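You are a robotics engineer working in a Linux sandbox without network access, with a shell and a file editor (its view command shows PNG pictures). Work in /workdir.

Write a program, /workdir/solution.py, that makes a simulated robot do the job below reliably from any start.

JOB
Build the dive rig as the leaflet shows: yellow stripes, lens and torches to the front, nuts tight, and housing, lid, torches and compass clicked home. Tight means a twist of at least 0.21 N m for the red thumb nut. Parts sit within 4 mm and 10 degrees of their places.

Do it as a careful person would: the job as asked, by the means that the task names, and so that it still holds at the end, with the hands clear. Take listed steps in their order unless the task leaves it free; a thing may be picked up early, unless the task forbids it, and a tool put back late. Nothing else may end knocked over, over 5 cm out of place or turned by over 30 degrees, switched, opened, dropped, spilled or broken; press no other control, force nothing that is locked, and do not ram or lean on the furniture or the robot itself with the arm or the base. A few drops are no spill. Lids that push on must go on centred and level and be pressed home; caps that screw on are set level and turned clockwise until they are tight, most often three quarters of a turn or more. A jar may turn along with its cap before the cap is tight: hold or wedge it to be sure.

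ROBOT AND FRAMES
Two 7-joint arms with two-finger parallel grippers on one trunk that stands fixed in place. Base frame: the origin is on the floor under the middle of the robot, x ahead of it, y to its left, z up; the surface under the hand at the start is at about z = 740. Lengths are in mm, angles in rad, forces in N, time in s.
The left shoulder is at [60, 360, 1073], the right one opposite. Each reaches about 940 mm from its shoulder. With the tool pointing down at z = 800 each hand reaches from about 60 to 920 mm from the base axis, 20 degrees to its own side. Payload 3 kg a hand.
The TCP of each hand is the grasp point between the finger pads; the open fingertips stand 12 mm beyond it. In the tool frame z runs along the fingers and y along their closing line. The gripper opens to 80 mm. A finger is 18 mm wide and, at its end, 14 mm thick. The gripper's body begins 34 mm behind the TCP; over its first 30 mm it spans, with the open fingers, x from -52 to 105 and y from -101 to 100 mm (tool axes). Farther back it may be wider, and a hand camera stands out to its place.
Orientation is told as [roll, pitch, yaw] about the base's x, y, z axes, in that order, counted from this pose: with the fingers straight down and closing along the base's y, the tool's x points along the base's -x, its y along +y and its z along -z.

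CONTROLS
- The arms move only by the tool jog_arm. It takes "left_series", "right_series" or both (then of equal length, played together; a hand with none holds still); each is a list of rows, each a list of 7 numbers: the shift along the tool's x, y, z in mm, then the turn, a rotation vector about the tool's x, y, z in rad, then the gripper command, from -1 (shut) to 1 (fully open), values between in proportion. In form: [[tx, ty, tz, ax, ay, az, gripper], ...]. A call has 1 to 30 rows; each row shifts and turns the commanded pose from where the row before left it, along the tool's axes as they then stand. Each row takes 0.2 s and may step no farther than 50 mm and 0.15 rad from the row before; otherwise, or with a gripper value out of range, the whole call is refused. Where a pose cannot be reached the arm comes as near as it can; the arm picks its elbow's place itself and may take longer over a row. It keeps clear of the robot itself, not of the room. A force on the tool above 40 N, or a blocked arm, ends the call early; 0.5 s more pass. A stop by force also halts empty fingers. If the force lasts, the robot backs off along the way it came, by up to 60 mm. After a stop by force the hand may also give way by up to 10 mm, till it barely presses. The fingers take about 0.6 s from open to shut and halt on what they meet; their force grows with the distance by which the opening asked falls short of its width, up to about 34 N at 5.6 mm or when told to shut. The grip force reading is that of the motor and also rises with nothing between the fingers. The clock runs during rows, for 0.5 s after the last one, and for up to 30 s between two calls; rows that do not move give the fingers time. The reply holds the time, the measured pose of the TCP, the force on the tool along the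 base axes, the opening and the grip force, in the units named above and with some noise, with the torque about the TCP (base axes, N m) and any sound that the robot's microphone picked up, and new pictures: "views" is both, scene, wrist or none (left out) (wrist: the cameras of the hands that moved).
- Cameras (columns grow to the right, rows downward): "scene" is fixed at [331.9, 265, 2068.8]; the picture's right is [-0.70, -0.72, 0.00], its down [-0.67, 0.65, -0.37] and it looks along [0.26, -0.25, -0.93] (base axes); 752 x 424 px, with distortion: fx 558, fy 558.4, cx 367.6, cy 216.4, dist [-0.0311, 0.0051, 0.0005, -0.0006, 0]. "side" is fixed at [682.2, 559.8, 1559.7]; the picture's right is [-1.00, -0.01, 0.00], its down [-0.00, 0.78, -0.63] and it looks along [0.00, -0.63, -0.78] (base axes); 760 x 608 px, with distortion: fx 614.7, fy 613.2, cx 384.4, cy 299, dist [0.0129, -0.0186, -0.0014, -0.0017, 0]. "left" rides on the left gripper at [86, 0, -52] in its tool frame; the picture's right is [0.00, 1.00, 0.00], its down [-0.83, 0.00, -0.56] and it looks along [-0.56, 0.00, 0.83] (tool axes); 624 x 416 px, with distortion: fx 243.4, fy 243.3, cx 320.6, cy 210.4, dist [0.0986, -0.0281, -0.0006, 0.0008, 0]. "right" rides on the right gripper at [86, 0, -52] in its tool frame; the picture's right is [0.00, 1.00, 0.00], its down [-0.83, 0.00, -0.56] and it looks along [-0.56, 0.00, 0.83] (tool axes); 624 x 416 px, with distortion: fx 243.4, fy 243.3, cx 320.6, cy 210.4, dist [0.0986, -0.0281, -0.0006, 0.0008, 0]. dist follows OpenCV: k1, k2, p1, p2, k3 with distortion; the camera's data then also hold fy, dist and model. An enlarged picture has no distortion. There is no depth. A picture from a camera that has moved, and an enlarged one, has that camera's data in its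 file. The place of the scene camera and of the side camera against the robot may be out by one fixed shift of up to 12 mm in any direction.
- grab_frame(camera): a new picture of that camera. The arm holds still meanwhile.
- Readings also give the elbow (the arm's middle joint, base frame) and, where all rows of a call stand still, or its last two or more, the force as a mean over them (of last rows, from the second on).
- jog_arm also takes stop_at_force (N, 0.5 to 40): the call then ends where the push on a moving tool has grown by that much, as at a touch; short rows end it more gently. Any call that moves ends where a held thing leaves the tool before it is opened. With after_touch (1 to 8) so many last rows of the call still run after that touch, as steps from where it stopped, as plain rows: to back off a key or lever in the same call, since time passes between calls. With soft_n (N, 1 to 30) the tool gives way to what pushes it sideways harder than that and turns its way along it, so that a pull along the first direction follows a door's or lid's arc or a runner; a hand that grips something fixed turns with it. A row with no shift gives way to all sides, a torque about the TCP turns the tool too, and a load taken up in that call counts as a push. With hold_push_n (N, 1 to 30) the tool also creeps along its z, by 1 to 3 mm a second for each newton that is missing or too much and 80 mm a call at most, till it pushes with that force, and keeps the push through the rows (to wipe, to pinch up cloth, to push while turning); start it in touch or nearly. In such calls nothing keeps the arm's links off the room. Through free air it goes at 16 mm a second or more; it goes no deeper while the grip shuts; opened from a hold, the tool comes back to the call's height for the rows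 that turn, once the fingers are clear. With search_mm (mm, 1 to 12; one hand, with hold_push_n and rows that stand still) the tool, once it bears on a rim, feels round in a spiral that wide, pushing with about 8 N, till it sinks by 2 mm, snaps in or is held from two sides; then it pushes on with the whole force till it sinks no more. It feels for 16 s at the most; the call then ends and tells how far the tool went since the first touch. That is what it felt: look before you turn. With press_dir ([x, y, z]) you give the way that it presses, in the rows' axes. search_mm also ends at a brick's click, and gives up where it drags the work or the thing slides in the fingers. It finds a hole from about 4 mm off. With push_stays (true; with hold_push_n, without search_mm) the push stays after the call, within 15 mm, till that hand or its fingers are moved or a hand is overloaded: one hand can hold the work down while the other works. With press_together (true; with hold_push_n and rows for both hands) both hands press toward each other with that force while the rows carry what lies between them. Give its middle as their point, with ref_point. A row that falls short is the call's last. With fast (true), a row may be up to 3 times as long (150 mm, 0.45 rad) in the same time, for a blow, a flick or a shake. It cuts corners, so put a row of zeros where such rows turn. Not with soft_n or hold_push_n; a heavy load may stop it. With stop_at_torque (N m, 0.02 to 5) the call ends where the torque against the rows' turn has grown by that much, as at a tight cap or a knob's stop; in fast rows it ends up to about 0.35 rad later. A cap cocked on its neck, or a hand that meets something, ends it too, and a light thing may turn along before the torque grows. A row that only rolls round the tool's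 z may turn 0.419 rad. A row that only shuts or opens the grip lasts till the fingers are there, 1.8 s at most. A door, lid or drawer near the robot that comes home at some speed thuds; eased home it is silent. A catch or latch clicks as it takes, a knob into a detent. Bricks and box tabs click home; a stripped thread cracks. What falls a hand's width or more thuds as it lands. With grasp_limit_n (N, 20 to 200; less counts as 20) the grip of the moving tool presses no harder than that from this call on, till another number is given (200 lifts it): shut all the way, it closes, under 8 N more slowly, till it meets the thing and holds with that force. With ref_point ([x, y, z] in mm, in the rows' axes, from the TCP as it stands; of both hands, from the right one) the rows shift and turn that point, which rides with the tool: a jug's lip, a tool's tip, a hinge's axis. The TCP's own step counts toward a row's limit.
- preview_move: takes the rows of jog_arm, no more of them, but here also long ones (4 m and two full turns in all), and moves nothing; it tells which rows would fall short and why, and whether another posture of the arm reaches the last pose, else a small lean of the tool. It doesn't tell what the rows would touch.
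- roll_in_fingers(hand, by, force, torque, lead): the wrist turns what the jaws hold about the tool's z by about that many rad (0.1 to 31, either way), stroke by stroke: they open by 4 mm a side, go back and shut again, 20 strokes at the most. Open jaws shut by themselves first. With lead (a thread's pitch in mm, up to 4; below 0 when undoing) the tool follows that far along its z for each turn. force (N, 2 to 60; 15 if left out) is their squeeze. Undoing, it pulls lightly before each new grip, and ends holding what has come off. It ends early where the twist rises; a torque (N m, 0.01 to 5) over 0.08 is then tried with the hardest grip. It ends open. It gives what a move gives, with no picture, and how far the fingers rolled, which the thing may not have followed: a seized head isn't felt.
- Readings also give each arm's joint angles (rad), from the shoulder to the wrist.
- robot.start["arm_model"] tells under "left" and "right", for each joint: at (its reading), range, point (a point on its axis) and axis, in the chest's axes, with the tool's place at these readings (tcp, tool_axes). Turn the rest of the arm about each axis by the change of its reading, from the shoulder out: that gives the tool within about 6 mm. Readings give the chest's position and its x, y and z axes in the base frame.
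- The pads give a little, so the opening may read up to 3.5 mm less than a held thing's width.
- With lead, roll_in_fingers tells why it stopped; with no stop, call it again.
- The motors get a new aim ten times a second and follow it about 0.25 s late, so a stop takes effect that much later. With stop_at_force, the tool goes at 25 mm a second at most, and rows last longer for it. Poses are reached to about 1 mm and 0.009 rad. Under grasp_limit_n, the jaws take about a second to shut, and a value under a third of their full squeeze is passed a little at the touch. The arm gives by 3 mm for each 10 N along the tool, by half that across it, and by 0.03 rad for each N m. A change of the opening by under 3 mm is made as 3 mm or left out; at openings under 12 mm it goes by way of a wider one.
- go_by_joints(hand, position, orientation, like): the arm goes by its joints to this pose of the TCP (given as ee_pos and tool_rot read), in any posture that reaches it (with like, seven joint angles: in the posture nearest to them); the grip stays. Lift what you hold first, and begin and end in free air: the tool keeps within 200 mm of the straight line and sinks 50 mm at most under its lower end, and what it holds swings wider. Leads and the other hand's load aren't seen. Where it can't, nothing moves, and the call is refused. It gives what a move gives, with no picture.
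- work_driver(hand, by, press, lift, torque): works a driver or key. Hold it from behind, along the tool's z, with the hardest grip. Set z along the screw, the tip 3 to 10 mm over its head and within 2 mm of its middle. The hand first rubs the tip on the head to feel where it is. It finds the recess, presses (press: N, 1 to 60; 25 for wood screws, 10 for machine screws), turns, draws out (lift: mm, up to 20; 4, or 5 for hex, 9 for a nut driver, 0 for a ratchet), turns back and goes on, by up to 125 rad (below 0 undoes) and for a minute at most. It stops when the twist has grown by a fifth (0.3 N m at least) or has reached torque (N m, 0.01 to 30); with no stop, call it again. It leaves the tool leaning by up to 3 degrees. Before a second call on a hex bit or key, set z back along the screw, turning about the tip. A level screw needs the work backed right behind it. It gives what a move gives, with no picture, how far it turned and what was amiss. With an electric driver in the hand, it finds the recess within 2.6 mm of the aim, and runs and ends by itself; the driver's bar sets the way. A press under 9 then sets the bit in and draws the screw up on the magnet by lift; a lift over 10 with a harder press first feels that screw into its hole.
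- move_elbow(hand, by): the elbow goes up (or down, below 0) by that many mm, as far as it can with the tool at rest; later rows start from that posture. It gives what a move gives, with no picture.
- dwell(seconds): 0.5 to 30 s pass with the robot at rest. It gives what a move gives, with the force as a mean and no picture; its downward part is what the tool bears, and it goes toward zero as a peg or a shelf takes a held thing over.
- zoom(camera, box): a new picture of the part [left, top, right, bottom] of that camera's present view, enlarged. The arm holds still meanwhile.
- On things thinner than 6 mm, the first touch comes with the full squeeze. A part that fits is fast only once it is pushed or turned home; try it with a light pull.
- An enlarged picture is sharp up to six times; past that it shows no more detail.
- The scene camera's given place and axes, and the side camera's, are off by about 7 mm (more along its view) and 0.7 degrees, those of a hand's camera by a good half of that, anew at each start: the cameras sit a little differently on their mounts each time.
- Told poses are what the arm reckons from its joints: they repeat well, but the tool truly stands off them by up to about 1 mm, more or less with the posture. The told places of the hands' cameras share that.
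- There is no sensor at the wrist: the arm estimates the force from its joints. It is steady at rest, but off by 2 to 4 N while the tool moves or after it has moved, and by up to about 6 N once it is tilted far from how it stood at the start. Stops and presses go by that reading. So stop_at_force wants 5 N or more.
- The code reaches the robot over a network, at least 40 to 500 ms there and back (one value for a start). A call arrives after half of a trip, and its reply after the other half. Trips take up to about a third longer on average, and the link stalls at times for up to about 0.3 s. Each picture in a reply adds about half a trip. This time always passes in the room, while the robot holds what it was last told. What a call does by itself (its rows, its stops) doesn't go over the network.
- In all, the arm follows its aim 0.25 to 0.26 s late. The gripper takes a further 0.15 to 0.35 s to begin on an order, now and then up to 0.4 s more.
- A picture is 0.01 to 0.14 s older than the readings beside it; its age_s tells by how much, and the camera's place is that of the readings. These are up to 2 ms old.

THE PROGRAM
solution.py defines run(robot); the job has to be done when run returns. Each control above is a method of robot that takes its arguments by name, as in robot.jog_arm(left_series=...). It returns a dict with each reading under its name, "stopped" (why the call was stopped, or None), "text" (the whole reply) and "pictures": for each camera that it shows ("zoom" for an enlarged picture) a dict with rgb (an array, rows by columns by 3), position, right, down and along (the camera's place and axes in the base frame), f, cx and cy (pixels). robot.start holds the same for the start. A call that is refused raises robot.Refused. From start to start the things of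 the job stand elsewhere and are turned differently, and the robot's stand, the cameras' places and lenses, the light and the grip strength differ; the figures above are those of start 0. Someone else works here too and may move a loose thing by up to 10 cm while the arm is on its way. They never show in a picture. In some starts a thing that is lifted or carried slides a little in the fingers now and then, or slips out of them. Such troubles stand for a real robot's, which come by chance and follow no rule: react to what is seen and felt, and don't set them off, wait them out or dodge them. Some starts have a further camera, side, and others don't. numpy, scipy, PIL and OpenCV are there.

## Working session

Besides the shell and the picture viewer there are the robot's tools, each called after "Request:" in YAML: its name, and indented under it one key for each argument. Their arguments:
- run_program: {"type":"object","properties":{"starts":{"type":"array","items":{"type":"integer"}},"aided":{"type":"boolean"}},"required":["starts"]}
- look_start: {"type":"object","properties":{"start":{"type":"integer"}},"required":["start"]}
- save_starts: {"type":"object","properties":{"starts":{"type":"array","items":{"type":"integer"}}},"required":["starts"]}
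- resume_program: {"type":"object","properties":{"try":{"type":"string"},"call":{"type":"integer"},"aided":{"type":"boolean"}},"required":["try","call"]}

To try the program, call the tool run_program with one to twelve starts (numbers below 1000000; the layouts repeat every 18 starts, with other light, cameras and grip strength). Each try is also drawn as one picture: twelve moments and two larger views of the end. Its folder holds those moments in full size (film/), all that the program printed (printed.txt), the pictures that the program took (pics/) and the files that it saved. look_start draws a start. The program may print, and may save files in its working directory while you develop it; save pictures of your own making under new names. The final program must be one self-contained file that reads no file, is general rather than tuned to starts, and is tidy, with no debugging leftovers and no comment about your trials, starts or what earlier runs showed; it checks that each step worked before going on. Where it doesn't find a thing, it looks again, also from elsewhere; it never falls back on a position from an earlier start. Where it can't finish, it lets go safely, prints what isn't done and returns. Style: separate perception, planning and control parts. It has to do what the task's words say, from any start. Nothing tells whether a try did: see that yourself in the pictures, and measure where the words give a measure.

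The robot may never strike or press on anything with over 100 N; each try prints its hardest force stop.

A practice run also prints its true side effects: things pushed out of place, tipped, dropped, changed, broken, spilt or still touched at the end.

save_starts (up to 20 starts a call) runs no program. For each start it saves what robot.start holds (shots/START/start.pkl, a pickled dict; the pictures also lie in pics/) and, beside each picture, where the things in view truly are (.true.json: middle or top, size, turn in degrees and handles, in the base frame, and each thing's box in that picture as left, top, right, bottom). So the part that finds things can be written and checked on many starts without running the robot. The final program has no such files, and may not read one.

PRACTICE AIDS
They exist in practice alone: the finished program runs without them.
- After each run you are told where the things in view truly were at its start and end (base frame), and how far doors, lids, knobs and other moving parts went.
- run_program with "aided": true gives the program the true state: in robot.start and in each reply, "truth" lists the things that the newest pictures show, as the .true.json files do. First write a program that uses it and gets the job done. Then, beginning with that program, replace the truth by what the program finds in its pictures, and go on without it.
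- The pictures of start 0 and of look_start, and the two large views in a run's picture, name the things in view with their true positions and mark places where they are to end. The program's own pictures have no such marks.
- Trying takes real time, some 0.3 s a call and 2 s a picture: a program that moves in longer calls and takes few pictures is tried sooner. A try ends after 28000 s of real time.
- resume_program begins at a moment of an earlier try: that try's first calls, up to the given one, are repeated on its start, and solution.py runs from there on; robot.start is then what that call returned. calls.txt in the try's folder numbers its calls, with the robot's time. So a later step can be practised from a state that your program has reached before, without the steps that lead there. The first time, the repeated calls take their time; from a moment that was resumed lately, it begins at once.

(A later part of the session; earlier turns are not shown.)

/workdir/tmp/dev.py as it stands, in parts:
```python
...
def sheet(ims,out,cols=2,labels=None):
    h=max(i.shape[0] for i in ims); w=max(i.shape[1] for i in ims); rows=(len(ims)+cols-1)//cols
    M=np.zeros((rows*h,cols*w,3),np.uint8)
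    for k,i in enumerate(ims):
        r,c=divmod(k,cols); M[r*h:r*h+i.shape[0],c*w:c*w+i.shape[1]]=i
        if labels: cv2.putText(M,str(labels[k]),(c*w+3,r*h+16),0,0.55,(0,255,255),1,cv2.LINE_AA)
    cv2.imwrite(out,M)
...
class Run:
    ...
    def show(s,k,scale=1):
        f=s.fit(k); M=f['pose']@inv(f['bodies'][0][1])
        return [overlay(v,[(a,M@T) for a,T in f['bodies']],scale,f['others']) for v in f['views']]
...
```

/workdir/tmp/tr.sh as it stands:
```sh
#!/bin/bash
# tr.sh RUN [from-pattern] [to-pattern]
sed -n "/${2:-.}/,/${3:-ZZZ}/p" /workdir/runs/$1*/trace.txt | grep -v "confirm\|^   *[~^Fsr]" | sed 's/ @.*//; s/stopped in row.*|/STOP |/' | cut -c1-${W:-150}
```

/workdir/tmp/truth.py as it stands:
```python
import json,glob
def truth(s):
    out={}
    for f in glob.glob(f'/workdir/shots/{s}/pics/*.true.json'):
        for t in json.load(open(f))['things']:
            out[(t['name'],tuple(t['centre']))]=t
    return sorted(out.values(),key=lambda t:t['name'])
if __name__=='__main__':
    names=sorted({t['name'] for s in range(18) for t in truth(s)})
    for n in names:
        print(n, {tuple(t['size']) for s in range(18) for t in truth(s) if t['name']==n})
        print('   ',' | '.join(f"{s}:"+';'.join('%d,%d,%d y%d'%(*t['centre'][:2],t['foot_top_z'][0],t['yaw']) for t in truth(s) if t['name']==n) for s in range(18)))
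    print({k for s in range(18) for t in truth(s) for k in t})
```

Request:
run_program:
  starts: [1,5,9,10,11,12,13,15]

```text
start 1: the program ran to its end; ended at 1143 s after 563 calls; force stops 0; side effects: none; picture: runs/020_start1/film.png
truly, at the start (base frame, mm): blue rig base middle [728.0, 23.0, 805.0], turned -179.0 degrees; steel trim weight middle [810.0, 121.0, 746.0], turned -112.0 degrees; black hand grip middle [846.0, 307.0, 786.0], turned -148.0 degrees; steel trim weight middle [631.0, 123.0, 746.0], turned 47.0 degrees; black hand grip middle [709.0, 161.0, 782.0], turned -122.0 degrees; white rig camera middle [866.0, 118.0, 762.0], turned 92.0 degrees; orange slide filter middle [635.0, 233.0, 766.0], turned -92.0 degrees; blue top bar middle [723.0, -357.0, 771.0], turned 0.0 degrees; yellow float middle [686.0, -146.0, 762.0], turned 51.0 degrees; yellow float middle [741.0, -275.0, 766.0], turned -90.0 degrees; open-top rig housing middle [752.0, 342.0, 763.0], turned -92.0 degrees; teal housing lid middle [627.0, 346.0, 752.0], turned -92.0 degrees; red thumb nut middle [673.0, -207.0, 752.0], turned -90.0 degrees; red thumb nut middle [673.0, -275.0, 752.0], turned -90.0 degrees; black dive torch middle [819.0, -213.0, 779.0], turned -90.0 degrees; black dive torch middle [819.0, -281.0, 779.0], turned -90.0 degrees
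truly, at the end (base frame, mm): blue rig base middle [472.0, 2.0, 805.0], turned -90.0 degrees; steel trim weight middle [473.0, -90.0, 758.0], turned 114.0 degrees; black hand grip middle [473.0, -90.0, 806.0], turned 32.0 degrees; steel trim weight middle [473.0, 94.0, 758.0], turned 17.0 degrees; black hand grip middle [472.0, 94.0, 806.0], turned -122.0 degrees; white rig camera middle [475.0, 2.0, 778.0], turned -90.0 degrees; orange slide filter middle [453.0, 2.0, 785.0], turned 90.0 degrees; blue top bar middle [473.0, 2.0, 865.0], turned -90.0 degrees; yellow float middle [474.0, -44.0, 878.0], turned 52.0 degrees; yellow float middle [474.0, 49.0, 878.0], turned -89.0 degrees; open-top rig housing middle [472.0, 2.0, 771.0], turned -90.0 degrees; teal housing lid middle [476.0, 2.0, 798.0], turned 90.0 degrees; red thumb nut middle [472.0, -90.0, 864.0], turned 147.0 degrees; red thumb nut middle [472.0, 94.0, 864.0], turned -168.0 degrees; black dive torch middle [473.0, 136.0, 879.0], turned -90.0 degrees; black dive torch middle [558.0, 83.0, 755.0], turned -37.0 degrees
calls 563 t 1142.2 cpu 76

start 5: the program ran to its end; ended at 297 s after 158 calls; force stops 0; side effects: none; picture: runs/020_start5/film.png
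truly, at the start (base frame, mm): blue rig base middle [694.0, 55.0, 805.0], turned -20.0 degrees; steel trim weight middle [834.0, 271.0, 750.0], turned -90.0 degrees; black hand grip middle [760.0, 275.0, 786.0], turned -54.0 degrees; steel trim weight middle [841.0, 190.0, 746.0], turned 56.0 degrees; black hand grip middle [640.0, 174.0, 782.0], turned -70.0 degrees; white rig camera middle [696.0, 387.0, 766.0], turned -90.0 degrees; orange slide filter middle [646.0, 275.0, 766.0], turned -90.0 degrees; blue top bar middle [727.0, -313.0, 771.0], turned 3.0 degrees; yellow float middle [624.0, -72.0, 762.0], turned -63.0 degrees; yellow float middle [727.0, -190.0, 766.0], turned -110.0 degrees; open-top rig housing middle [759.0, 387.0, 763.0], turned -90.0 degrees; teal housing lid middle [634.0, 387.0, 752.0], turned -90.0 degrees; red thumb nut middle [670.0, -166.0, 752.0], turned -87.0 degrees; red thumb nut middle [673.0, -234.0, 752.0], turned -87.0 degrees; black dive torch middle [816.0, -165.0, 779.0], turned -87.0 degrees; black dive torch middle [819.0, -233.0, 779.0], turned -87.0 degrees
truly, at the end (base frame, mm): blue rig base middle [482.0, 0.0, 805.0], turned -90.0 degrees; steel trim weight middle [834.0, 271.0, 750.0], turned -90.0 degrees; black hand grip middle [760.0, 275.0, 786.0], turned -54.0 degrees; steel trim weight middle [838.0, 132.0, 746.0], turned 56.0 degrees; black hand grip middle [640.0, 174.0, 782.0], turned -70.0 degrees; white rig camera middle [485.0, 1.0, 778.0], turned -91.0 degrees; orange slide filter middle [461.0, 0.0, 785.0], turned 90.0 degrees; blue top bar middle [727.0, -313.0, 771.0], turned 3.0 degrees; yellow float middle [624.0, -72.0, 762.0], turned -63.0 degrees; yellow float middle [727.0, -190.0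, 766.0], turned -110.0 degrees; open-top rig housing middle [481.0, 0.0, 771.0], turned -90.0 degrees; teal housing lid middle [486.0, 0.0, 798.0], turned 90.0 degrees; red thumb nut middle [670.0, -166.0, 752.0], turned -87.0 degrees; red thumb nut middle [673.0, -234.0, 752.0], turned -87.0 degrees; black dive torch middle [816.0, -165.0, 779.0], turned -87.0 degrees; black dive torch middle [819.0, -233.0, 779.0], turned -87.0 degrees
GAVE UP the left arm did not get through (None)
calls 158 t 296.8 cpu 59

start 9: the program ran to its end; ended at 955 s after 567 calls; force stops 0; side effects: none; picture: runs/020_start9/film.png
truly, at the start (base frame, mm): blue rig base middle [620.0, -4.0, 805.0], turned -16.0 degrees; steel trim weight middle [561.0, 147.0, 746.0], turned 176.0 degrees; black hand grip middle [641.0, 251.0, 786.0], turned 58.0 degrees; steel trim weight middle [703.0, 241.0, 750.0], turned -91.0 degrees; black hand grip middle [738.0, 134.0, 782.0], turned -120.0 degrees; white rig camera middle [789.0, 222.0, 766.0], turned 88.0 degrees; orange slide filter middle [585.0, 223.0, 766.0], turned -90.0 degrees; blue top bar middle [715.0, -358.0, 771.0], turned -176.0 degrees; yellow float middle [604.0, -129.0, 762.0], turned -160.0 degrees; yellow float middle [699.0, -255.0, 766.0], turned -135.0 degrees; open-top rig housing middle [698.0, 335.0, 763.0], turned -90.0 degrees; teal housing lid middle [573.0, 335.0, 752.0], turned -90.0 degrees; red thumb nut middle [623.0, -207.0, 752.0], turned -90.0 degrees; red thumb nut middle [623.0, -275.0, 752.0], turned -90.0 degrees; black dive torch middle [769.0, -213.0, 779.0], turned -90.0 degrees; black dive torch middle [769.0, -281.0, 779.0], turned -90.0 degrees
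truly, at the end (base frame, mm): blue rig base middle [419.0, 1.0, 805.0], turned -91.0 degrees; steel trim weight middle [421.0, 92.0, 758.0], turned 13.0 degrees; black hand grip middle [421.0, 92.0, 806.0], turned 57.0 degrees; steel trim weight middle [418.0, -92.0, 758.0], turned -137.0 degrees; black hand grip middle [417.0, -92.0, 806.0], turned -121.0 degrees; white rig camera middle [423.0, 0.0, 778.0], turned -93.0 degrees; orange slide filter middle [400.0, 1.0, 785.0], turned 89.0 degrees; blue top bar middle [419.0, 1.0, 865.0], turned -91.0 degrees; yellow float middle [418.0, -45.0, 878.0], turned -162.0 degrees; yellow float middle [420.0, 46.0, 878.0], turned -138.0 degrees; open-top rig housing middle [419.0, 1.0, 771.0], turned -91.0 degrees; teal housing lid middle [423.0, 1.0, 798.0], turned 89.0 degrees; red thumb nut middle [418.0, -91.0, 864.0], turned 145.0 degrees; red thumb nut middle [421.0, 93.0, 864.0], turned -172.0 degrees; black dive torch middle [422.0, 135.0, 879.0], turned -91.0 degrees; black dive torch middle [416.0, -133.0, 879.0], turned -92.0 degrees
calls 567 t 954.8 cpu 89

start 10: the program ran to its end; ended at 1001 s after 607 calls; force stops 0; side effects: none; picture: runs/020_start10/film.png
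truly, at the start (base frame, mm): blue rig base middle [673.0, -14.0, 805.0], turned -175.0 degrees; steel trim weight middle [647.0, 216.0, 750.0], turned 83.0 degrees; black hand grip middle [766.0, 146.0, 782.0], turned -94.0 degrees; steel trim weight middle [725.0, 239.0, 750.0], turned -7.0 degrees; black hand grip middle [777.0, 285.0, 786.0], turned -90.0 degrees; white rig camera middle [635.0, 335.0, 766.0], turned -90.0 degrees; orange slide filter middle [585.0, 223.0, 766.0], turned -90.0 degrees; blue top bar middle [673.0, -357.0, 771.0], turned 0.0 degrees; yellow float middle [782.0, -134.0, 762.0], turned 9.0 degrees; yellow float middle [571.0, -122.0, 762.0], turned 77.0 degrees; open-top rig housing middle [698.0, 335.0, 763.0], turned -90.0 degrees; teal housing lid middle [573.0, 335.0, 752.0], turned -90.0 degrees; red thumb nut middle [623.0, -207.0, 752.0], turned -90.0 degrees; red thumb nut middle [623.0, -275.0, 752.0], turned -90.0 degrees; black dive torch middle [769.0, -213.0, 779.0], turned -90.0 degrees; black dive torch middle [769.0, -281.0, 779.0], turned -90.0 degrees
truly, at the end (base frame, mm): blue rig base middle [418.0, 1.0, 805.0], turned -91.0 degrees; steel trim weight middle [421.0, 93.0, 758.0], turned -159.0 degrees; black hand grip middle [420.0, 92.0, 806.0], turned -96.0 degrees; steel trim weight middle [416.0, -91.0, 758.0], turned 97.0 degrees; black hand grip middle [416.0, -91.0, 806.0], turned -92.0 degrees; white rig camera middle [422.0, 1.0, 778.0], turned -92.0 degrees; orange slide filter middle [399.0, 1.0, 785.0], turned 89.0 degrees; blue top bar middle [418.0, 2.0, 865.0], turned -92.0 degrees; yellow float middle [417.0, -44.0, 878.0], turned 68.0 degrees; yellow float middle [418.0, 48.0, 878.0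], turned 75.0 degrees; open-top rig housing middle [417.0, 1.0, 771.0], turned -91.0 degrees; teal housing lid middle [422.0, 1.0, 798.0], turned 88.0 degrees; red thumb nut middle [416.0, -91.0, 864.0], turned 143.0 degrees; red thumb nut middle [420.0, 93.0, 864.0], turned -142.0 degrees; black dive torch middle [422.0, 136.0, 879.0], turned -92.0 degrees; black dive torch middle [450.0, -237.0, 755.0], turned -3.0 degrees
calls 607 t 1001.4 cpu 75

start 11: the program ran to its end; ended at 1155 s after 568 calls; force stops 0; side effects: none; picture: runs/020_start11/film.png
truly, at the start (base frame, mm): blue rig base middle [784.0, -72.0, 805.0], turned -19.0 degrees; steel trim weight middle [775.0, 84.0, 746.0], turned -36.0 degrees; black hand grip middle [693.0, 104.0, 782.0], turned -125.0 degrees; steel trim weight middle [816.0, 178.0, 750.0], turned 131.0 degrees; black hand grip middle [877.0, 235.0, 786.0], turned -90.0 degrees; white rig camera middle [724.0, 233.0, 766.0], turned -98.0 degrees; orange slide filter middle [685.0, 173.0, 766.0], turned -90.0 degrees; blue top bar middle [806.0, -423.0, 771.0], turned 12.0 degrees; yellow float middle [755.0, -199.0, 762.0], turned -93.0 degrees; yellow float middle [801.0, -317.0, 766.0], turned -57.0 degrees; open-top rig housing middle [798.0, 285.0, 763.0], turned -90.0 degrees; teal housing lid middle [673.0, 285.0, 752.0], turned -90.0 degrees; red thumb nut middle [740.0, -254.0, 752.0], turned 109.0 degrees; red thumb nut middle [723.0, -325.0, 752.0], turned -90.0 degrees; black dive torch middle [869.0, -263.0, 779.0], turned -90.0 degrees; black dive torch middle [869.0, -331.0, 779.0], turned -90.0 degrees
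truly, at the end (base frame, mm): blue rig base middle [518.0, 0.0, 805.0], turned -90.0 degrees; steel trim weight middle [519.0, 92.0, 758.0], turned 27.0 degrees; black hand grip middle [519.0, 93.0, 806.0], turned -121.0 degrees; steel trim weight middle [519.0, -91.0, 758.0], turned 86.0 degrees; black hand grip middle [518.0, -92.0, 806.0], turned -90.0 degrees; white rig camera middle [522.0, 1.0, 778.0], turned -92.0 degrees; orange slide filter middle [499.0, 0.0, 785.0], turned 90.0 degrees; blue top bar middle [519.0, 0.0, 865.0], turned -90.0 degrees; yellow float middle [520.0, -46.0, 878.0], turned -93.0 degrees; yellow float middle [519.0, 46.0, 878.0], turned -56.0 degrees; open-top rig housing middle [518.0, 0.0, 771.0], turned -90.0 degrees; teal housing lid middle [522.0, 0.0, 798.0], turned 90.0 degrees; red thumb nut middle [518.0, -92.0, 864.0], turned -77.0 degrees; red thumb nut middle [518.0, 92.0, 864.0], turned -139.0 degrees; black dive torch middle [519.0, -134.0, 879.0], turned -89.0 degrees; black dive torch middle [518.0, 134.0, 879.0], turned -90.0 degrees
calls 568 t 1155.2 cpu 69

start 12: the program ran to its end; ended at 85 s after 42 calls; force stops 0; side effects: none; picture: runs/020_start12/film.png
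truly, at the start (base frame, mm): blue rig base middle [715.0, 86.0, 805.0], turned -89.0 degrees; steel trim weight middle [603.0, 245.0, 746.0], turned 23.0 degrees; black hand grip middle [829.0, 449.0, 786.0], turned -90.0 degrees; steel trim weight middle [750.0, 344.0, 750.0], turned -23.0 degrees; black hand grip middle [821.0, 371.0, 786.0], turned -3.0 degrees; white rig camera middle [833.0, 316.0, 766.0], turned -174.0 degrees; orange slide filter middle [636.0, 332.0, 766.0], turned -90.0 degrees; blue top bar middle [723.0, -257.0, 771.0], turned 0.0 degrees; yellow float middle [741.0, -107.0, 766.0], turned -90.0 degrees; yellow float middle [741.0, -175.0, 766.0], turned -90.0 degrees; open-top rig housing middle [751.0, 443.0, 763.0], turned -90.0 degrees; teal housing lid middle [625.0, 444.0, 752.0], turned -90.0 degrees; red thumb nut middle [665.0, -101.0, 752.0], turned -75.0 degrees; red thumb nut middle [673.0, -175.0, 752.0], turned -90.0 degrees; black dive torch middle [819.0, -113.0, 779.0], turned -90.0 degrees; black dive torch middle [819.0, -181.0, 779.0], turned -90.0 degrees
truly, at the end (base frame, mm): blue rig base middle [473.0, -1.0, 805.0], turned -90.0 degrees; steel trim weight middle [603.0, 245.0, 746.0], turned 23.0 degrees; black hand grip middle [829.0, 449.0, 786.0], turned -90.0 degrees; steel trim weight middle [750.0, 344.0, 750.0], turned -23.0 degrees; black hand grip middle [821.0, 371.0, 786.0], turned -3.0 degrees; white rig camera middle [833.0, 316.0, 766.0], turned -174.0 degrees; orange slide filter middle [636.0, 332.0, 766.0], turned -90.0 degrees; blue top bar middle [723.0, -257.0, 771.0], turned 0.0 degrees; yellow float middle [741.0, -107.0, 766.0], turned -90.0 degrees; yellow float middle [741.0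, -175.0, 766.0], turned -90.0 degrees; open-top rig housing middle [751.0, 443.0, 763.0], turned -90.0 degrees; teal housing lid middle [625.0, 444.0, 752.0], turned -90.0 degrees; red thumb nut middle [665.0, -101.0, 752.0], turned -75.0 degrees; red thumb nut middle [673.0, -175.0, 752.0], turned -90.0 degrees; black dive torch middle [819.0, -113.0, 779.0], turned -90.0 degrees; black dive torch middle [819.0, -181.0, 779.0], turned -90.0 degrees
calls 42 t 84.5 cpu 33

start 13: the program ran to its end; ended at 219 s after 109 calls; force stops 0; side effects: none; picture: runs/020_start13/film.png
truly, at the start (base frame, mm): blue rig base middle [685.0, 10.0, 805.0], turned -1.0 degrees; steel trim weight middle [830.0, 362.0, 750.0], turned 44.0 degrees; black hand grip middle [686.0, 300.0, 786.0], turned 95.0 degrees; steel trim weight middle [648.0, 176.0, 746.0], turned 123.0 degrees; black hand grip middle [717.0, 241.0, 786.0], turned 121.0 degrees; white rig camera middle [685.0, 385.0, 766.0], turned -90.0 degrees; orange slide filter middle [635.0, 273.0, 766.0], turned -90.0 degrees; blue top bar middle [723.0, -307.0, 771.0], turned 0.0 degrees; yellow float middle [843.0, -79.0, 762.0], turned 82.0 degrees; yellow float middle [735.0, -145.0, 766.0], turned 55.0 degrees; open-top rig housing middle [748.0, 385.0, 763.0], turned -90.0 degrees; teal housing lid middle [623.0, 385.0, 752.0], turned -90.0 degrees; red thumb nut middle [673.0, -157.0, 752.0], turned -90.0 degrees; red thumb nut middle [673.0, -225.0, 752.0], turned -90.0 degrees; black dive torch middle [819.0, -163.0, 779.0], turned -90.0 degrees; black dive torch middle [819.0, -231.0, 779.0], turned -90.0 degrees
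truly, at the end (base frame, mm): blue rig base middle [471.0, 2.0, 805.0], turned -90.0 degrees; steel trim weight middle [830.0, 362.0, 750.0], turned 44.0 degrees; black hand grip middle [686.0, 300.0, 786.0], turned 95.0 degrees; steel trim weight middle [648.0, 176.0, 746.0], turned 123.0 degrees; black hand grip middle [717.0, 241.0, 786.0], turned 121.0 degrees; white rig camera middle [475.0, 1.0, 778.0], turned -88.0 degrees; orange slide filter middle [635.0, 273.0, 766.0], turned -90.0 degrees; blue top bar middle [723.0, -307.0, 771.0], turned 0.0 degrees; yellow float middle [843.0, -79.0, 762.0], turned 82.0 degrees; yellow float middle [735.0, -145.0, 766.0], turned 55.0 degrees; open-top rig housing middle [470.0, 2.0, 771.0], turned -90.0 degrees; teal housing lid middle [475.0, 2.0, 798.0], turned 90.0 degrees; red thumb nut middle [673.0, -157.0, 752.0], turned -90.0 degrees; red thumb nut middle [673.0, -225.0, 752.0], turned -90.0 degrees; black dive torch middle [819.0, -163.0, 779.0], turned -90.0 degrees; black dive torch middle [819.0, -231.0, 779.0], turned -90.0 degrees
calls 109 t 218.0 cpu 44

start 15: the program ran to its end; ended at 875 s after 530 calls; force stops 0; side effects: none; picture: runs/020_start15/film.png
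truly, at the start (base frame, mm): blue rig base middle [636.0, 36.0, 805.0], turned -132.0 degrees; steel trim weight middle [786.0, 120.0, 746.0], turned 11.0 degrees; black hand grip middle [795.0, 239.0, 786.0], turned -98.0 degrees; steel trim weight middle [674.0, 230.0, 750.0], turned 140.0 degrees; black hand grip middle [744.0, 196.0, 786.0], turned -2.0 degrees; white rig camera middle [635.0, 335.0, 766.0], turned -90.0 degrees; orange slide filter middle [585.0, 223.0, 766.0], turned -90.0 degrees; blue top bar middle [703.0, -362.0, 771.0], turned 8.0 degrees; yellow float middle [677.0, -137.0, 762.0], turned -179.0 degrees; yellow float middle [783.0, -119.0, 762.0], turned 166.0 degrees; open-top rig housing middle [698.0, 335.0, 763.0], turned -90.0 degrees; teal housing lid middle [573.0, 335.0, 752.0], turned -90.0 degrees; red thumb nut middle [623.0, -207.0, 752.0], turned -90.0 degrees; red thumb nut middle [623.0, -275.0, 752.0], turned -90.0 degrees; black dive torch middle [769.0, -213.0, 779.0], turned -90.0 degrees; black dive torch middle [769.0, -281.0, 779.0], turned -90.0 degrees
truly, at the end (base frame, mm): blue rig base middle [420.0, 2.0, 805.0], turned -90.0 degrees; steel trim weight middle [420.0, 94.0, 758.0], turned 41.0 degrees; black hand grip middle [421.0, -90.0, 806.0], turned -97.0 degrees; steel trim weight middle [422.0, -90.0, 758.0], turned -160.0 degrees; black hand grip middle [420.0, 93.0, 806.0], turned -2.0 degrees; white rig camera middle [423.0, 3.0, 778.0], turned -90.0 degrees; orange slide filter middle [401.0, 2.0, 785.0], turned 90.0 degrees; blue top bar middle [421.0, 2.0, 865.0], turned -90.0 degrees; yellow float middle [421.0, 49.0, 878.0], turned -179.0 degrees; yellow float middle [422.0, -44.0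, 878.0], turned 122.0 degrees; open-top rig housing middle [420.0, 2.0, 771.0], turned -90.0 degrees; teal housing lid middle [424.0, 2.0, 798.0], turned 90.0 degrees; red thumb nut middle [421.0, -90.0, 864.0], turned 117.0 degrees; red thumb nut middle [420.0, 94.0, 864.0], turned -141.0 degrees; black dive torch middle [420.0, 136.0, 879.0], turned -90.0 degrees; black dive torch middle [422.0, -132.0, 879.0], turned -90.0 degrees
calls 530 t 874.9 cpu 73
```

```bash
cd /workdir; for s in 1 5 9 10 11 12 13 15; do echo "== $s"; grep "left the tool\|TROUBLE\|GAVE\|thud\|LOST\|NO PLAN\|elbow\|out of reach\|leant\|crack" runs/020_start$s/trace.txt | cut -c1-200 | head -14; done
```

```text
== 1
[251] elbow [ 140.9 -169.1 1325. ] [ 52. -47.   9.] [ 153.9 -181.  1329.9]
[439] elbow [ 118.9 -199.  1351. ] [ 55. -62.  11.] [ 136.9 -218.  1357. ]
[454] elbow [ 294.2 -253.  1273.9] [  9. -77.  15.] [ 298.1 -289.9 1286. ]
[504]    ! jog_arm 1029.50 stopped in row 21 (right hand): the held thing left the tool; the commanded pose is now the measured one | heard: thud
[504] TROUBLE the right arm did not get through (stopped in row 21 (right hand): the held thing left the tool; the commanded pose is now the measured one)
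[532] elbow [ -41.  -485.1 1356.9] [  1. 135.  27.] [ -43.9 -409.  1379. ]
[563] LOST torch
== 5
[150]    ! jog_arm 281.00  | left hand out of reach, approached as far as the arm can: row 6 (row 6: the arm is stretched; short by 1.0 mm and 0.087 rad)
[151]    ! jog_arm 281.90  | left hand out of reach, approached as far as the arm can: row 2 (row 2: the arm is stretched; short by 4.0 mm and 0.122 rad)
[151] TROUBLE the left arm did not get through (None)
[152]    ! jog_arm 284.40  | left hand out of reach, approached as far as the arm can: row 2 (row 2: the arm is stretched; short by 1.0 mm and 0.07 rad)
[153]    ! jog_arm 285.40  | left hand out of reach, approached as far as the arm can: row 2 (row 2: the arm is stretched; short by 3.0 mm and 0.07 rad)
[153] TROUBLE the left arm did not get through (None)
[154]    ! jog_arm 287.80  | left hand out of reach, approached as far as the arm can: row 2 (row 2: the arm is stretched; short by 1.0 mm and 0.07 rad)
[155] TROUBLE the left arm did not get through (None)
[156]    ! jog_arm 292.40  | left hand out of reach, approached as far as the arm can: row 3 (row 3: the arm is stretched; short by 2.0 mm and 0.105 rad)
[157] TROUBLE the left arm did not get through (None)
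[158]    ! jog_arm 296.80  | left hand out of reach, approached as far as the arm can: row 3 (row 3: the arm is stretched; short by 4.0 mm and 0.122 rad)
[158] TROUBLE the left arm did not get through (None)
GAVE UP the left arm did not get through (None)
== 9
[43] elbow [ -46.1 -433.  1372.9] [ 4. 84. 10.] [ -45.  -402.7 1379.2]
[165]    ! jog_arm 303.70 stopped in row 13 (left hand): the held thing left the tool; the commanded pose is now the measured one | heard: thud
[165] TROUBLE the left arm did not get through (stopped in row 13 (left hand): the held thing left the tool; the commanded pose is now the measured one)
== 10
[28] elbow [ 308.9 -303.9 1276.9] [-37.  65.  13.] [ 289.9 -270.  1286.9]
[45] elbow [ -36.3 -522.9 1338.9] [ -2. 173.  45.] [ -42.8 -408.1 1379.1]
[246] elbow [ 211.  -245.9 1339. ] [ 14. -89.  15.] [ 216.8 -286.9 1349.9]
[530] TROUBLE the torch does not go in
[540] elbow [ 311.9 -194.8 1199. ] [  24. -108.   39.] [ 326.9 -263.1 1234. ]
[570]    ! jog_arm 947.50 stopped in row 7 (right hand): the held thing left the tool; the commanded pose is now the measured one | 
[570] TROUBLE the right arm did not get through (stopped in row 7 (right hand): the held thing left the tool; the commanded pose is now the measured one)
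[576] elbow [ -45.  -437.9 1372.2] [ 4. 88. 11.] [ -45.2 -407.2 1379. ]
[607] LOST torch
== 11
[215] elbow [ -43.8  441.9 1371.9] [  3. -91.  12.] [ -43.9  410.1 1378.9]
[464] elbow [ 152.  -196.2 1339.9] [ 46. -56.   9.] [ 164.1 -209.8 1344. ]
[529] elbow [ 139.1 -146.2 1305.9] [ 63. -54.  14.] [ 165.9 -168.1 1315.1]
[568] elbow [ -38.9 -526.1 1336.8] [ -3. 177.  46.] [ -46.  -408.  1378.1]
== 12
[42] NO PLAN housing [754.21  443.221 743.981]
== 13
[45] elbow [ 323.1  312.  1261. ] [-10.  75.  16.] [ 317.9  348.  1271.9]
[109] NO PLAN filter [634.672 273.564 745.988]
== 15
[214] elbow [ -44.  436. 1373.] [  5. -86.  11.] [ -43.   407.9 1378.9]
[419] elbow [ 171.  -265.9 1364.7] [ 15. -69.   9.] [ 174.9 -284.  1369.2]
[442] elbow [ 247.1 -202.9 1289.9] [ 28. -81.  17.] [ 262. -247. 1303.]
[530] elbow [ -42.9 -487.  1356. ] [  1. 137.  27.] [ -45.  -407.9 1378.8]
```

```bash
cd /workdir && grep "stroke\|=====" runs/020_start9/trace.txt | cut -c1-100 | head -48; echo; tail -28 runs/020_start5/trace.txt | sed 's/ @/ @/' | cut -c1-170; echo; tail -12 runs/020_start13/trace.txt | cut -c1-170
```

```text
[26] ===== base t=24.0 cpu 21
[41] ===== 0_housing t=75.7 cpu 29
[65] ===== 1_camera t=121.0 cpu 35
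[113] ===== 2_lid t=203.2 cpu 42
[135] ===== 3_filter t=241.5 cpu 45
[156] ===== 4_weight t=276.4 cpu 47
[165] ===== T165 t=303.7 cpu 52
[190] ===== 5_weight t=346.5 cpu 58
[211] ===== 6_grip t=380.9 cpu 62
[232] ===== 7_grip t=414.0 cpu 63
[253] ===== 8_bar t=446.8 cpu 65
[281] ===== 9_nut t=491.9 cpu 72
[306] stroke 5 [ 0.22 -0.3   0.16] [-1.7 -1.5  1.1] 29.50
[313] stroke 5 [ 0.15 -0.28  0.06] [-5.3 -3.1  1.8] 28.70
[320] stroke 5 [ 0.33 -0.23  0.17] [-2.1 -5.1  1.5] 29.50
[327] stroke 5 [ 0.31 -0.26  0.12] [-4.1 -5.7  1.2] 28.70
[334] stroke 5 [ 0.05 -0.15 -0.01] [-4.3 -1.4  0.9] 29.40
[341] stroke 5 [ 0.11 -0.32  0.06] [-1.   1.7  1.4] 28.70
[348] stroke 5 [ 0.13 -0.28  0.06] [-1.3  0.3  2.6] 29.30
[355] stroke 5 [-0.01 -0.31  0.05] [-2.2  0.1  2. ] 28.90
[360] stroke 0.80 [ 0.09 -0.19 -0.05] [-1.8 -1.1  1.2] 28.40
[365] stroke 0.80 [-0.04 -0.23 -0.09] [-2.5 -1.   1.6] 28.60
[369] ===== 10_nut t=637.8 cpu 75
[394] stroke 5 [-0.07 -0.19 -0.02] [-2.3 -4.2  2.6] 29.90
[401] stroke 5 [ 0.02 -0.19  0.04] [-0.2 -1.   2. ] 28.70
[408] stroke 5 [-0.01 -0.08  0.19] [-3.6  0.2  2.1] 29.40
[415] stroke 5 [ 0.13 -0.45  0.1 ] [-6.2 -0.2  1.6] 28.70
[422] stroke 5 [ 0.2  -0.28  0.  ] [-3.9 -4.9  3.6] 29.50
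[429] stroke 5 [ 0.15 -0.34 -0.01] [-3.4 -4.2  2.7] 28.70
[436] stroke 5 [ 0.08 -0.38  0.05] [-2.7 -4.4  1.9] 29.40
[443] stroke 5 [ 0.19 -0.05  0.11] [-1.8  1.5  1.5] 28.60
[448] stroke 0.80 [-0.03 -0.19 -0.05] [-1.  -0.5  0.4] 28.40
[453] stroke 0.80 [ 0.22 -0.24 -0.03] [-3.1 -1.5  1.5] 28.60
[457] ===== 11_compass t=776.9 cpu 77
[479] ===== 12_float t=811.9 cpu 80
[500] ===== 13_float t=845.7 cpu 82
[521] ===== 14_torch t=878.1 cpu 84
[543] ===== 15_torch t=915.3 cpu 86
[565] ===== end t=950.8 cpu 88

[145] confirm weight #258 e0.80 c0.96 n206 in1.0 x=2.18,2.38,-0.11 @841.2,190.2,739.9 y0.0 l0.00
[145] confirm grip #259 e0.00 c0.00 n0 in0.0 x=0,0,0 @759.3,275.2,744.0 y0.0 l0.00
[145] confirm weight #261 e0.84 c0.93 n135 in1.0 x=0.34,-0.45,-0.094 @833.9,271.0,743.9 y0.0 l0.00
[145] take weight left [840.76 191.71 756.54   1.83   0.45  -0.  ] 62 [ -0.7 -15.1]
[148] confirm weight #272 e0.13 c0.82 n206 in1.0 x=4.02,10.2,0.022 @845.2,200.5,740.0 y0.0 l0.00
[149] plan weight True 7.30 77.90
[150]    ! jog_arm 281.00  | left hand out of reach, approached as far as the arm can: row 6 (row 6: the arm is stretched; short by 1.0 mm and 0.087 rad)
[151]    ! jog_arm 281.90  | left hand out of reach, approached as far as the arm can: row 2 (row 2: the arm is stretched; short by 4.0 mm and 0.122 rad)
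[151] TROUBLE the left arm did not get through (None)
[151] ===== T151 t=281.9 cpu 53
[151] plan weight True 7.30 77.90
[152]    ! jog_arm 284.40  | left hand out of reach, approached as far as the arm can: row 2 (row 2: the arm is stretched; short by 1.0 mm and 0.07 rad)
[153]    ! jog_arm 285.40  | left hand out of reach, approached as far as the arm can: row 2 (row 2: the arm is stretched; short by 3.0 mm and 0.07 rad)
[153] TROUBLE the left arm did not get through (None)
[153] ===== T153 t=285.4 cpu 55
[153] plan weight True 7.30 77.90
[154]    ! jog_arm 287.80  | left hand out of reach, approached as far as the arm can: row 2 (row 2: the arm is stretched; short by 1.0 mm and 0.07 rad)
[155] TROUBLE the left arm did not get through (None)
[155] ===== T155 t=289.7 cpu 56
[155] plan weight True 7.30 77.90
[156]    ! jog_arm 292.40  | left hand out of reach, approached as far as the arm can: row 3 (row 3: the arm is stretched; short by 2.0 mm and 0.105 rad)
[157] TROUBLE the left arm did not get through (None)
[157] ===== T157 t=294.2 cpu 58
[157] plan weight True 7.30 77.90
[158]    ! jog_arm 296.80  | left hand out of reach, approached as far as the arm can: row 3 (row 3: the arm is stretched; short by 4.0 mm and 0.122 rad)
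[158] TROUBLE the left arm did not get through (None)
[158] ===== T158 t=296.8 cpu 59
GAVE UP the left arm did not get through (None)

[98] miss [ 1.17 -0.81] [-0.007  0.     0.003] 63.92
[101] held lid #221 e0.83 c0.92 n418 in1.0 x=0.12,0.018,-0.11,-0.002,0.002,-0 @474.5,0.2,806.0 y-90.1 l0.00
[101] rig #222 e0.72 c0.89 n568 in0.9 x=0.23,0.21,0.055,-0.003 @470.8,0.1,740.3 y-90.0 l0.00
[101] carrier housing #223 e0.85 c0.94 n284 in1.0 x=-0.23,-0.26,0.062,0.005 @474.7,0.3,752.8 y-90.3 l0.00
[101] miss [ 0.25 -0.03] [ 0.004 -0.    -0.003] 15.15
[101] drop 0.00 0.00
[104] inserted 1.20 [-2.6 -1.   4.8] -3.80
[105]    ! jog_arm 214.90 stopped in row 9 (left hand): the force on the tool changed by as much as was asked; the commanded pose now li | heard: snap
[105] pressed [-2.3  1.6 -0.7] 2
[109] seated lid #224 e0.81 c0.98 n496 in1.0 x=-0.18,-0.32,0.27,-0.002,-0.004,-0.002 @474.4,0.4,791.1 y-90.4 l0.00
[109] ===== 3_filter t=218.0 cpu 42
[109] NO PLAN filter [634.672 273.564 745.988]
```

```bash
cd /workdir && W=140 tmp/tr.sh 020_start10 "= 14_torch" "T570" | grep -v "^.[0-9]*. rig\|carrier" | head -70; echo; W=140 tmp/tr.sh 020_start9 "= 1_camera" "= 2_lid" | grep -v "^.[0-9]*. rig" | head -40
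```

```text
[492] ===== 14_torch t=824.4 cpu 65
[492] plan torch True 1.00 0.00
[494] take torch right [ 770.54 -281.24  798.41   -0.01    0.      0.  ] 46 [-18.4 -21.8]
[499] gripped 29.10 [ 0.6  0.6 -0.1]
[503] held torch #259 e0.85 c0.97 n544 in1.0 x=0.52,-0.04,0.16,0.001,-0.006,-0
[503] miss [0.7  0.97] [-0.003  0.007  0.001] 40.52
[506] held torch #262 e0.83 c0.99 n544 in1.0 x=0.008,0.032,-0.032,0.001,-0.001,-0
[506] miss [-0.22  0.07] [-0.002  0.007  0.001] 14.23
[506] drop 0.00 0.00
[509]    ! jog_arm 854.70 STOP | 
[509] inserted 6.30 [-0.4 -1.5  1.9] -0.40
[513] held torch #265 e0.83 c0.99 n544 in1.0 x=0.003,-0.01,0.016,0.001,0.001,0
[513] miss [-0.01 -0.76] [0.001 0.    0.   ] 26.04
[516] held torch #268 e0.84 c0.99 n544 in1.0 x=-0.012,0.018,-0.004,0.001,-0,0
[516] miss [0.27 0.57] [0.002 0.    0.001] 14.61
[516] drop 0.00 0.00
[519]    ! jog_arm 864.60 STOP | 
[519] inserted 5.70 [-0.5 -0.1  1.4] 0.40
[523] held torch #271 e0.83 c0.99 n544 in1.0 x=0.003,0.01,0.001,0.001,0,-0
[523] miss [ 0.14 -0.13] [ 0.006 -0.004  0.002] 25.98
[526] held torch #274 e0.83 c0.99 n544 in1.0 x=-0.003,0.004,-0.011,0.001,-0,0
[526] miss [0.03 0.66] [-0.002  0.001  0.002] 13.42
[526] drop 0.00 0.00
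[529]    ! jog_arm 874.40 STOP | 
[529] inserted 6.00 [-0.8  0.6  0.1] -0.50
[530] TROUBLE the torch does not go in
[530] ===== T530 t=875.8 cpu 70
[533] held torch #277 e0.80 c1.00 n272 in1.0 x=0.064,-0.031,-0.08,0,-0.001,-0.001
[535]    ! jog_arm 888.00 STOP | 
[535] set down [-0.9  0.3  0.7] 1.00
[538] plan torch True 0.80 0.00
[540] elbow [ 311.9 -194.8 1199. ] [  24. -108.   39.] [ 326.9 -263.1 1234. ]
[541] take torch right [ 770.9  -213.11  795.51   -0.      0.      0.  ] 46 [-26.8 -72.8]
[546] gripped 28.80 [ 0.4 -0.1 -0. ]
[550] held torch #281 e0.84 c0.98 n539 in1.0 x=0.25,-0.029,-0.18,0.001,0.005,-0.002
[550] miss [ 0.26 -0.28] [ 0.003 -0.007 -0.007] 40.36
[553] held torch #284 e0.84 c0.99 n539 in1.0 x=0.011,0.025,0.001,0.001,0,-0.001
[553] miss [0.16 0.38] [0.    0.002 0.   ] 14.19
[553] drop 0.00 0.00
[556] inserted 1.40 [-1.3  0.4  5.6] -0.70
[557]    ! jog_arm 923.80 STOP | heard: snap
[557] pressed [ 0.  -0.9  1.6] 4
[561] seated torch #287 e0.74 c0.98 n624 in1.0 x=-0.76,0.73,0.56,-0.005,-0.001,-0.014
[561] ===== 15_torch t=927.2 cpu 72
[561] plan torch True 0.90 0.00
[563] take torch right [ 417.47 -248.16  791.27    1.57    0.15    0.  ] 46 [-37.  -75.9]
[568] gripped 29.40 [ 0.4  0.9 -0. ]
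[570]    ! jog_arm 947.50 STOP | 
[570] TROUBLE the right arm did not get through (stopped in row 7 (right hand): the held thing left the tool; the commanded pose is now the 
[570] ===== T570 t=947.5 cpu 73

[65] ===== 1_camera t=121.0 cpu 35
[65] plan camera True 3.20 15.65
[67] take camera left [789.2  217.18 784.37   1.54   0.38   0.  ] 42 [-19.1 -42.2]
[74] found camera #205 e0.62 c0.90 n389 in1.0 x=0.076,0.12,-0,-0.021
[74] plan camera True 3.20 15.65
[76] take camera left [788.99 216.94 784.32   1.54   0.38   0.  ] 42 [-19.  -42.1]
[83] found camera #211 e0.63 c0.89 n385 in1.0 x=0.53,-0.54,0.003,-0.004
[83] plan camera True 3.20 15.65
[85] take camera left [789.13 217.19 784.35   1.54   0.38   0.  ] 42 [-19.1 -42.1]
[92] found camera #217 e0.62 c0.90 n378 in1.0 x=-0.5,-0.6,-0.009,0.001
[92] plan camera True 3.20 15.65
[94] take camera left [789.04 216.97 784.33   1.54   0.38   0.  ] 42 [-19.  -42.1]
[99] gripped 25.70 [-0.3 -0.1  0.8]
[103] held camera #223 e0.70 c0.79 n426 in1.0 x=0.81,-0.018,-0.5,-0.002,0.006,0.005
[103] carrier housing #226 e0.68 c0.88 n488 in1.0 x=-0.22,0.076,0.13,-0.001
[103] miss [-0.35  1.46] [-0.008 -0.002  0.005] 53.64
[106] held camera #227 e0.70 c0.77 n428 in1.0 x=0.001,0.005,-0.011,0,-0,0.001
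[106] carrier housing #231 e0.65 c0.87 n450 in1.0 x=0.04,-0.007,0.15,-0.001
[106] miss [ 0.16 -0.29] [ 0.001 -0.004  0.004] 39.87
[106] drop 15.65 15.66
[109] inserted 15.70 [-0.7  3.2 -1.9] -1.70
[113] seated camera #232 e0.76 c1.00 n474 in1.0 x=0.31,-0.062,1.32,0.008,0.006,-0.039
[113] ===== 2_lid t=203.2 cpu 42
```

```bash
cd /workdir && for s in 1 9 10 11 15; do echo "== $s"; grep -B1 "stroke 0.80" runs/020_start$s/trace.txt | grep -o "stopped in row [0-9]*\|stroke 0.80" | tr '\n' ' ' | sed 's/stopped in //g'; grep -c "stroke 5" runs/020_start$s/trace.txt;  grep -B1 "stroke 5" runs/020_start$s/trace.txt | grep -o "stopped in row [0-9]*" | tr '\n' ' '; grep "inserted" runs/020_start$s/trace.txt | awk '{printf "%s ",$3}'; echo; done; grep -m1 "torque" runs/020_start9/trace.txt; tail -c 600 runs/020_start9/calls.txt
```

```text
== 1
row 13 stroke 0.80 row 8 stroke 0.80 row 15 stroke 0.80 row 3 stroke 0.80 16
stopped in row 12 stopped in row 9 1.40 15.10 1.00 18.10 78.90 78.20 -0.00 0.40 0.60 7.40 13.30 7.50 1.40 0.30 -0.10 1.00 
== 9
row 4 stroke 0.80 row 3 stroke 0.80 row 4 stroke 0.80 row 3 stroke 0.80 16
stopped in row 10 stopped in row 10 1.40 15.70 0.60 17.60 77.30 77.80 0.40 0.30 0.50 7.70 7.40 1.60 0.20 -0.10 1.20 1.30 
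== 10
row 3 stroke 0.80 row 3 stroke 0.80 row 10 stroke 0.80 row 3 stroke 0.80 17
stopped in row 11 stopped in row 2 1.40 15.00 1.00 17.40 77.80 78.40 0.30 0.50 0.40 7.30 8.10 1.60 -0.20 -0.20 6.30 5.70 6.00 1.40 
== 11
stroke 0.80 stroke 0.80 stroke 0.80 row 3 stroke 0.80 row 3 stroke 0.80 stroke 0.80 row 3 stroke 0.80 row 3 stroke 0.80 18
stopped in row 4 stopped in row 3 stopped in row 5 stopped in row 9 stopped in row 14 stopped in row 9 1.10 16.30 1.30 18.60 77.30 77.60 0.20 1.80 0.30 7.90 8.00 1.40 0.40 0.10 1.10 1.60 
== 15
row 8 stroke 0.80 row 6 stroke 0.80 row 9 stroke 0.80 row 3 stroke 0.80 16
stopped in row 10 stopped in row 11 1.50 15.70 1.20 18.00 78.20 76.80 0.50 0.20 0.80 7.50 7.80 0.90 -0.00 0.10 1.10 1.70 
[355]    ! jog_arm 624.30 stopped in row 10 (right hand): the torque grew by the amount asked; the commanded pose is now the measured on | 
8.0 s jog_arm
539 911.5 s jog_arm
540 913.7 s jog_arm
541 915.3 s jog_arm
542 915.4 s grab_frame
543 915.4 s zoom
544 919.5 s jog_arm
545 919.6 s grab_frame
546 921.2 s jog_arm
547 926.7 s jog_arm
548 926.8 s grab_frame
549 929.9 s jog_arm
550 931.8 s jog_arm
551 933.1 s jog_arm
552 937.5 s jog_arm
553 937.6 s grab_frame
554 937.7 s zoom
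555 939.5 s jog_arm
556 939.6 s grab_frame
557 939.7 s zoom
558 941.1 s jog_arm
559 943.3 s jog_arm
560 945.1 s jog_arm
561 948.1 s jog_arm
562 949.2 s jog_arm
563 950.8 s jog_arm
564 950.8 s grab_frame
565 950.9 s zoom
566 952.1 s jog_arm
567 954.8 s jog_arm
```

```bash
cd /workdir && grep "^\[6[5-9]\]\|^\[7[0-4]\]" runs/020_start9/trace.txt | cut -c1-150; cd tmp; k=$(grep "^\[70\] confirm" ../runs/020_start9/trace.txt | grep -o "#[0-9]*" | tr -d '#'); python - <<E
from dev import *
R=Run('020_start9'); a=R.show($k)[0]
R=Run('020_start10'); b=R.show(274); c=R.show(275)
sheet([a,b[1],c[1],c[0]],'m1.png',2)
E
```

```text
[65] seated housing #199 e0.64 c0.70 n1124 in1.0 x=-0.87,-0.26,0.26,0.001,-0.004,-0.002 @425.0,-1.5,752.7 y-90.2 l0.00
[65] ===== 1_camera t=121.0 cpu 35
[65] plan camera True 3.20 15.65
[67] confirm camera #200 e0.76 c1.00 n244 in1.0 x=0.57,-0.46,0.11,-0.005 @789.4,221.9,744.1 y88.1 l0.00
[67] confirm grip #201 e0.84 c1.00 n211 in1.0 x=0.34,0.16,-0.051 @738.7,133.6,739.9 y0.0 l0.00
[67] confirm weight #202 e0.80 c0.97 n208 in1.0 x=-0.12,0.7,-0.07 @703.4,240.8,743.9 y0.0 l0.00
[67] take camera left [789.2  217.18 784.37   1.54   0.38   0.  ] 42 [-19.1 -42.2]
[70] confirm camera #203 e0.62 c0.72 n236 in1.0 x=-0.47,0.15,0.041,0.004 @789.2,221.4,744.0 y88.3 l0.00
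[74] found camera #205 e0.62 c0.90 n389 in1.0 x=0.076,0.12,-0,-0.021 @788.9,221.9,744.0 y86.7 l0.00
[74] plan camera True 3.20 15.65
```

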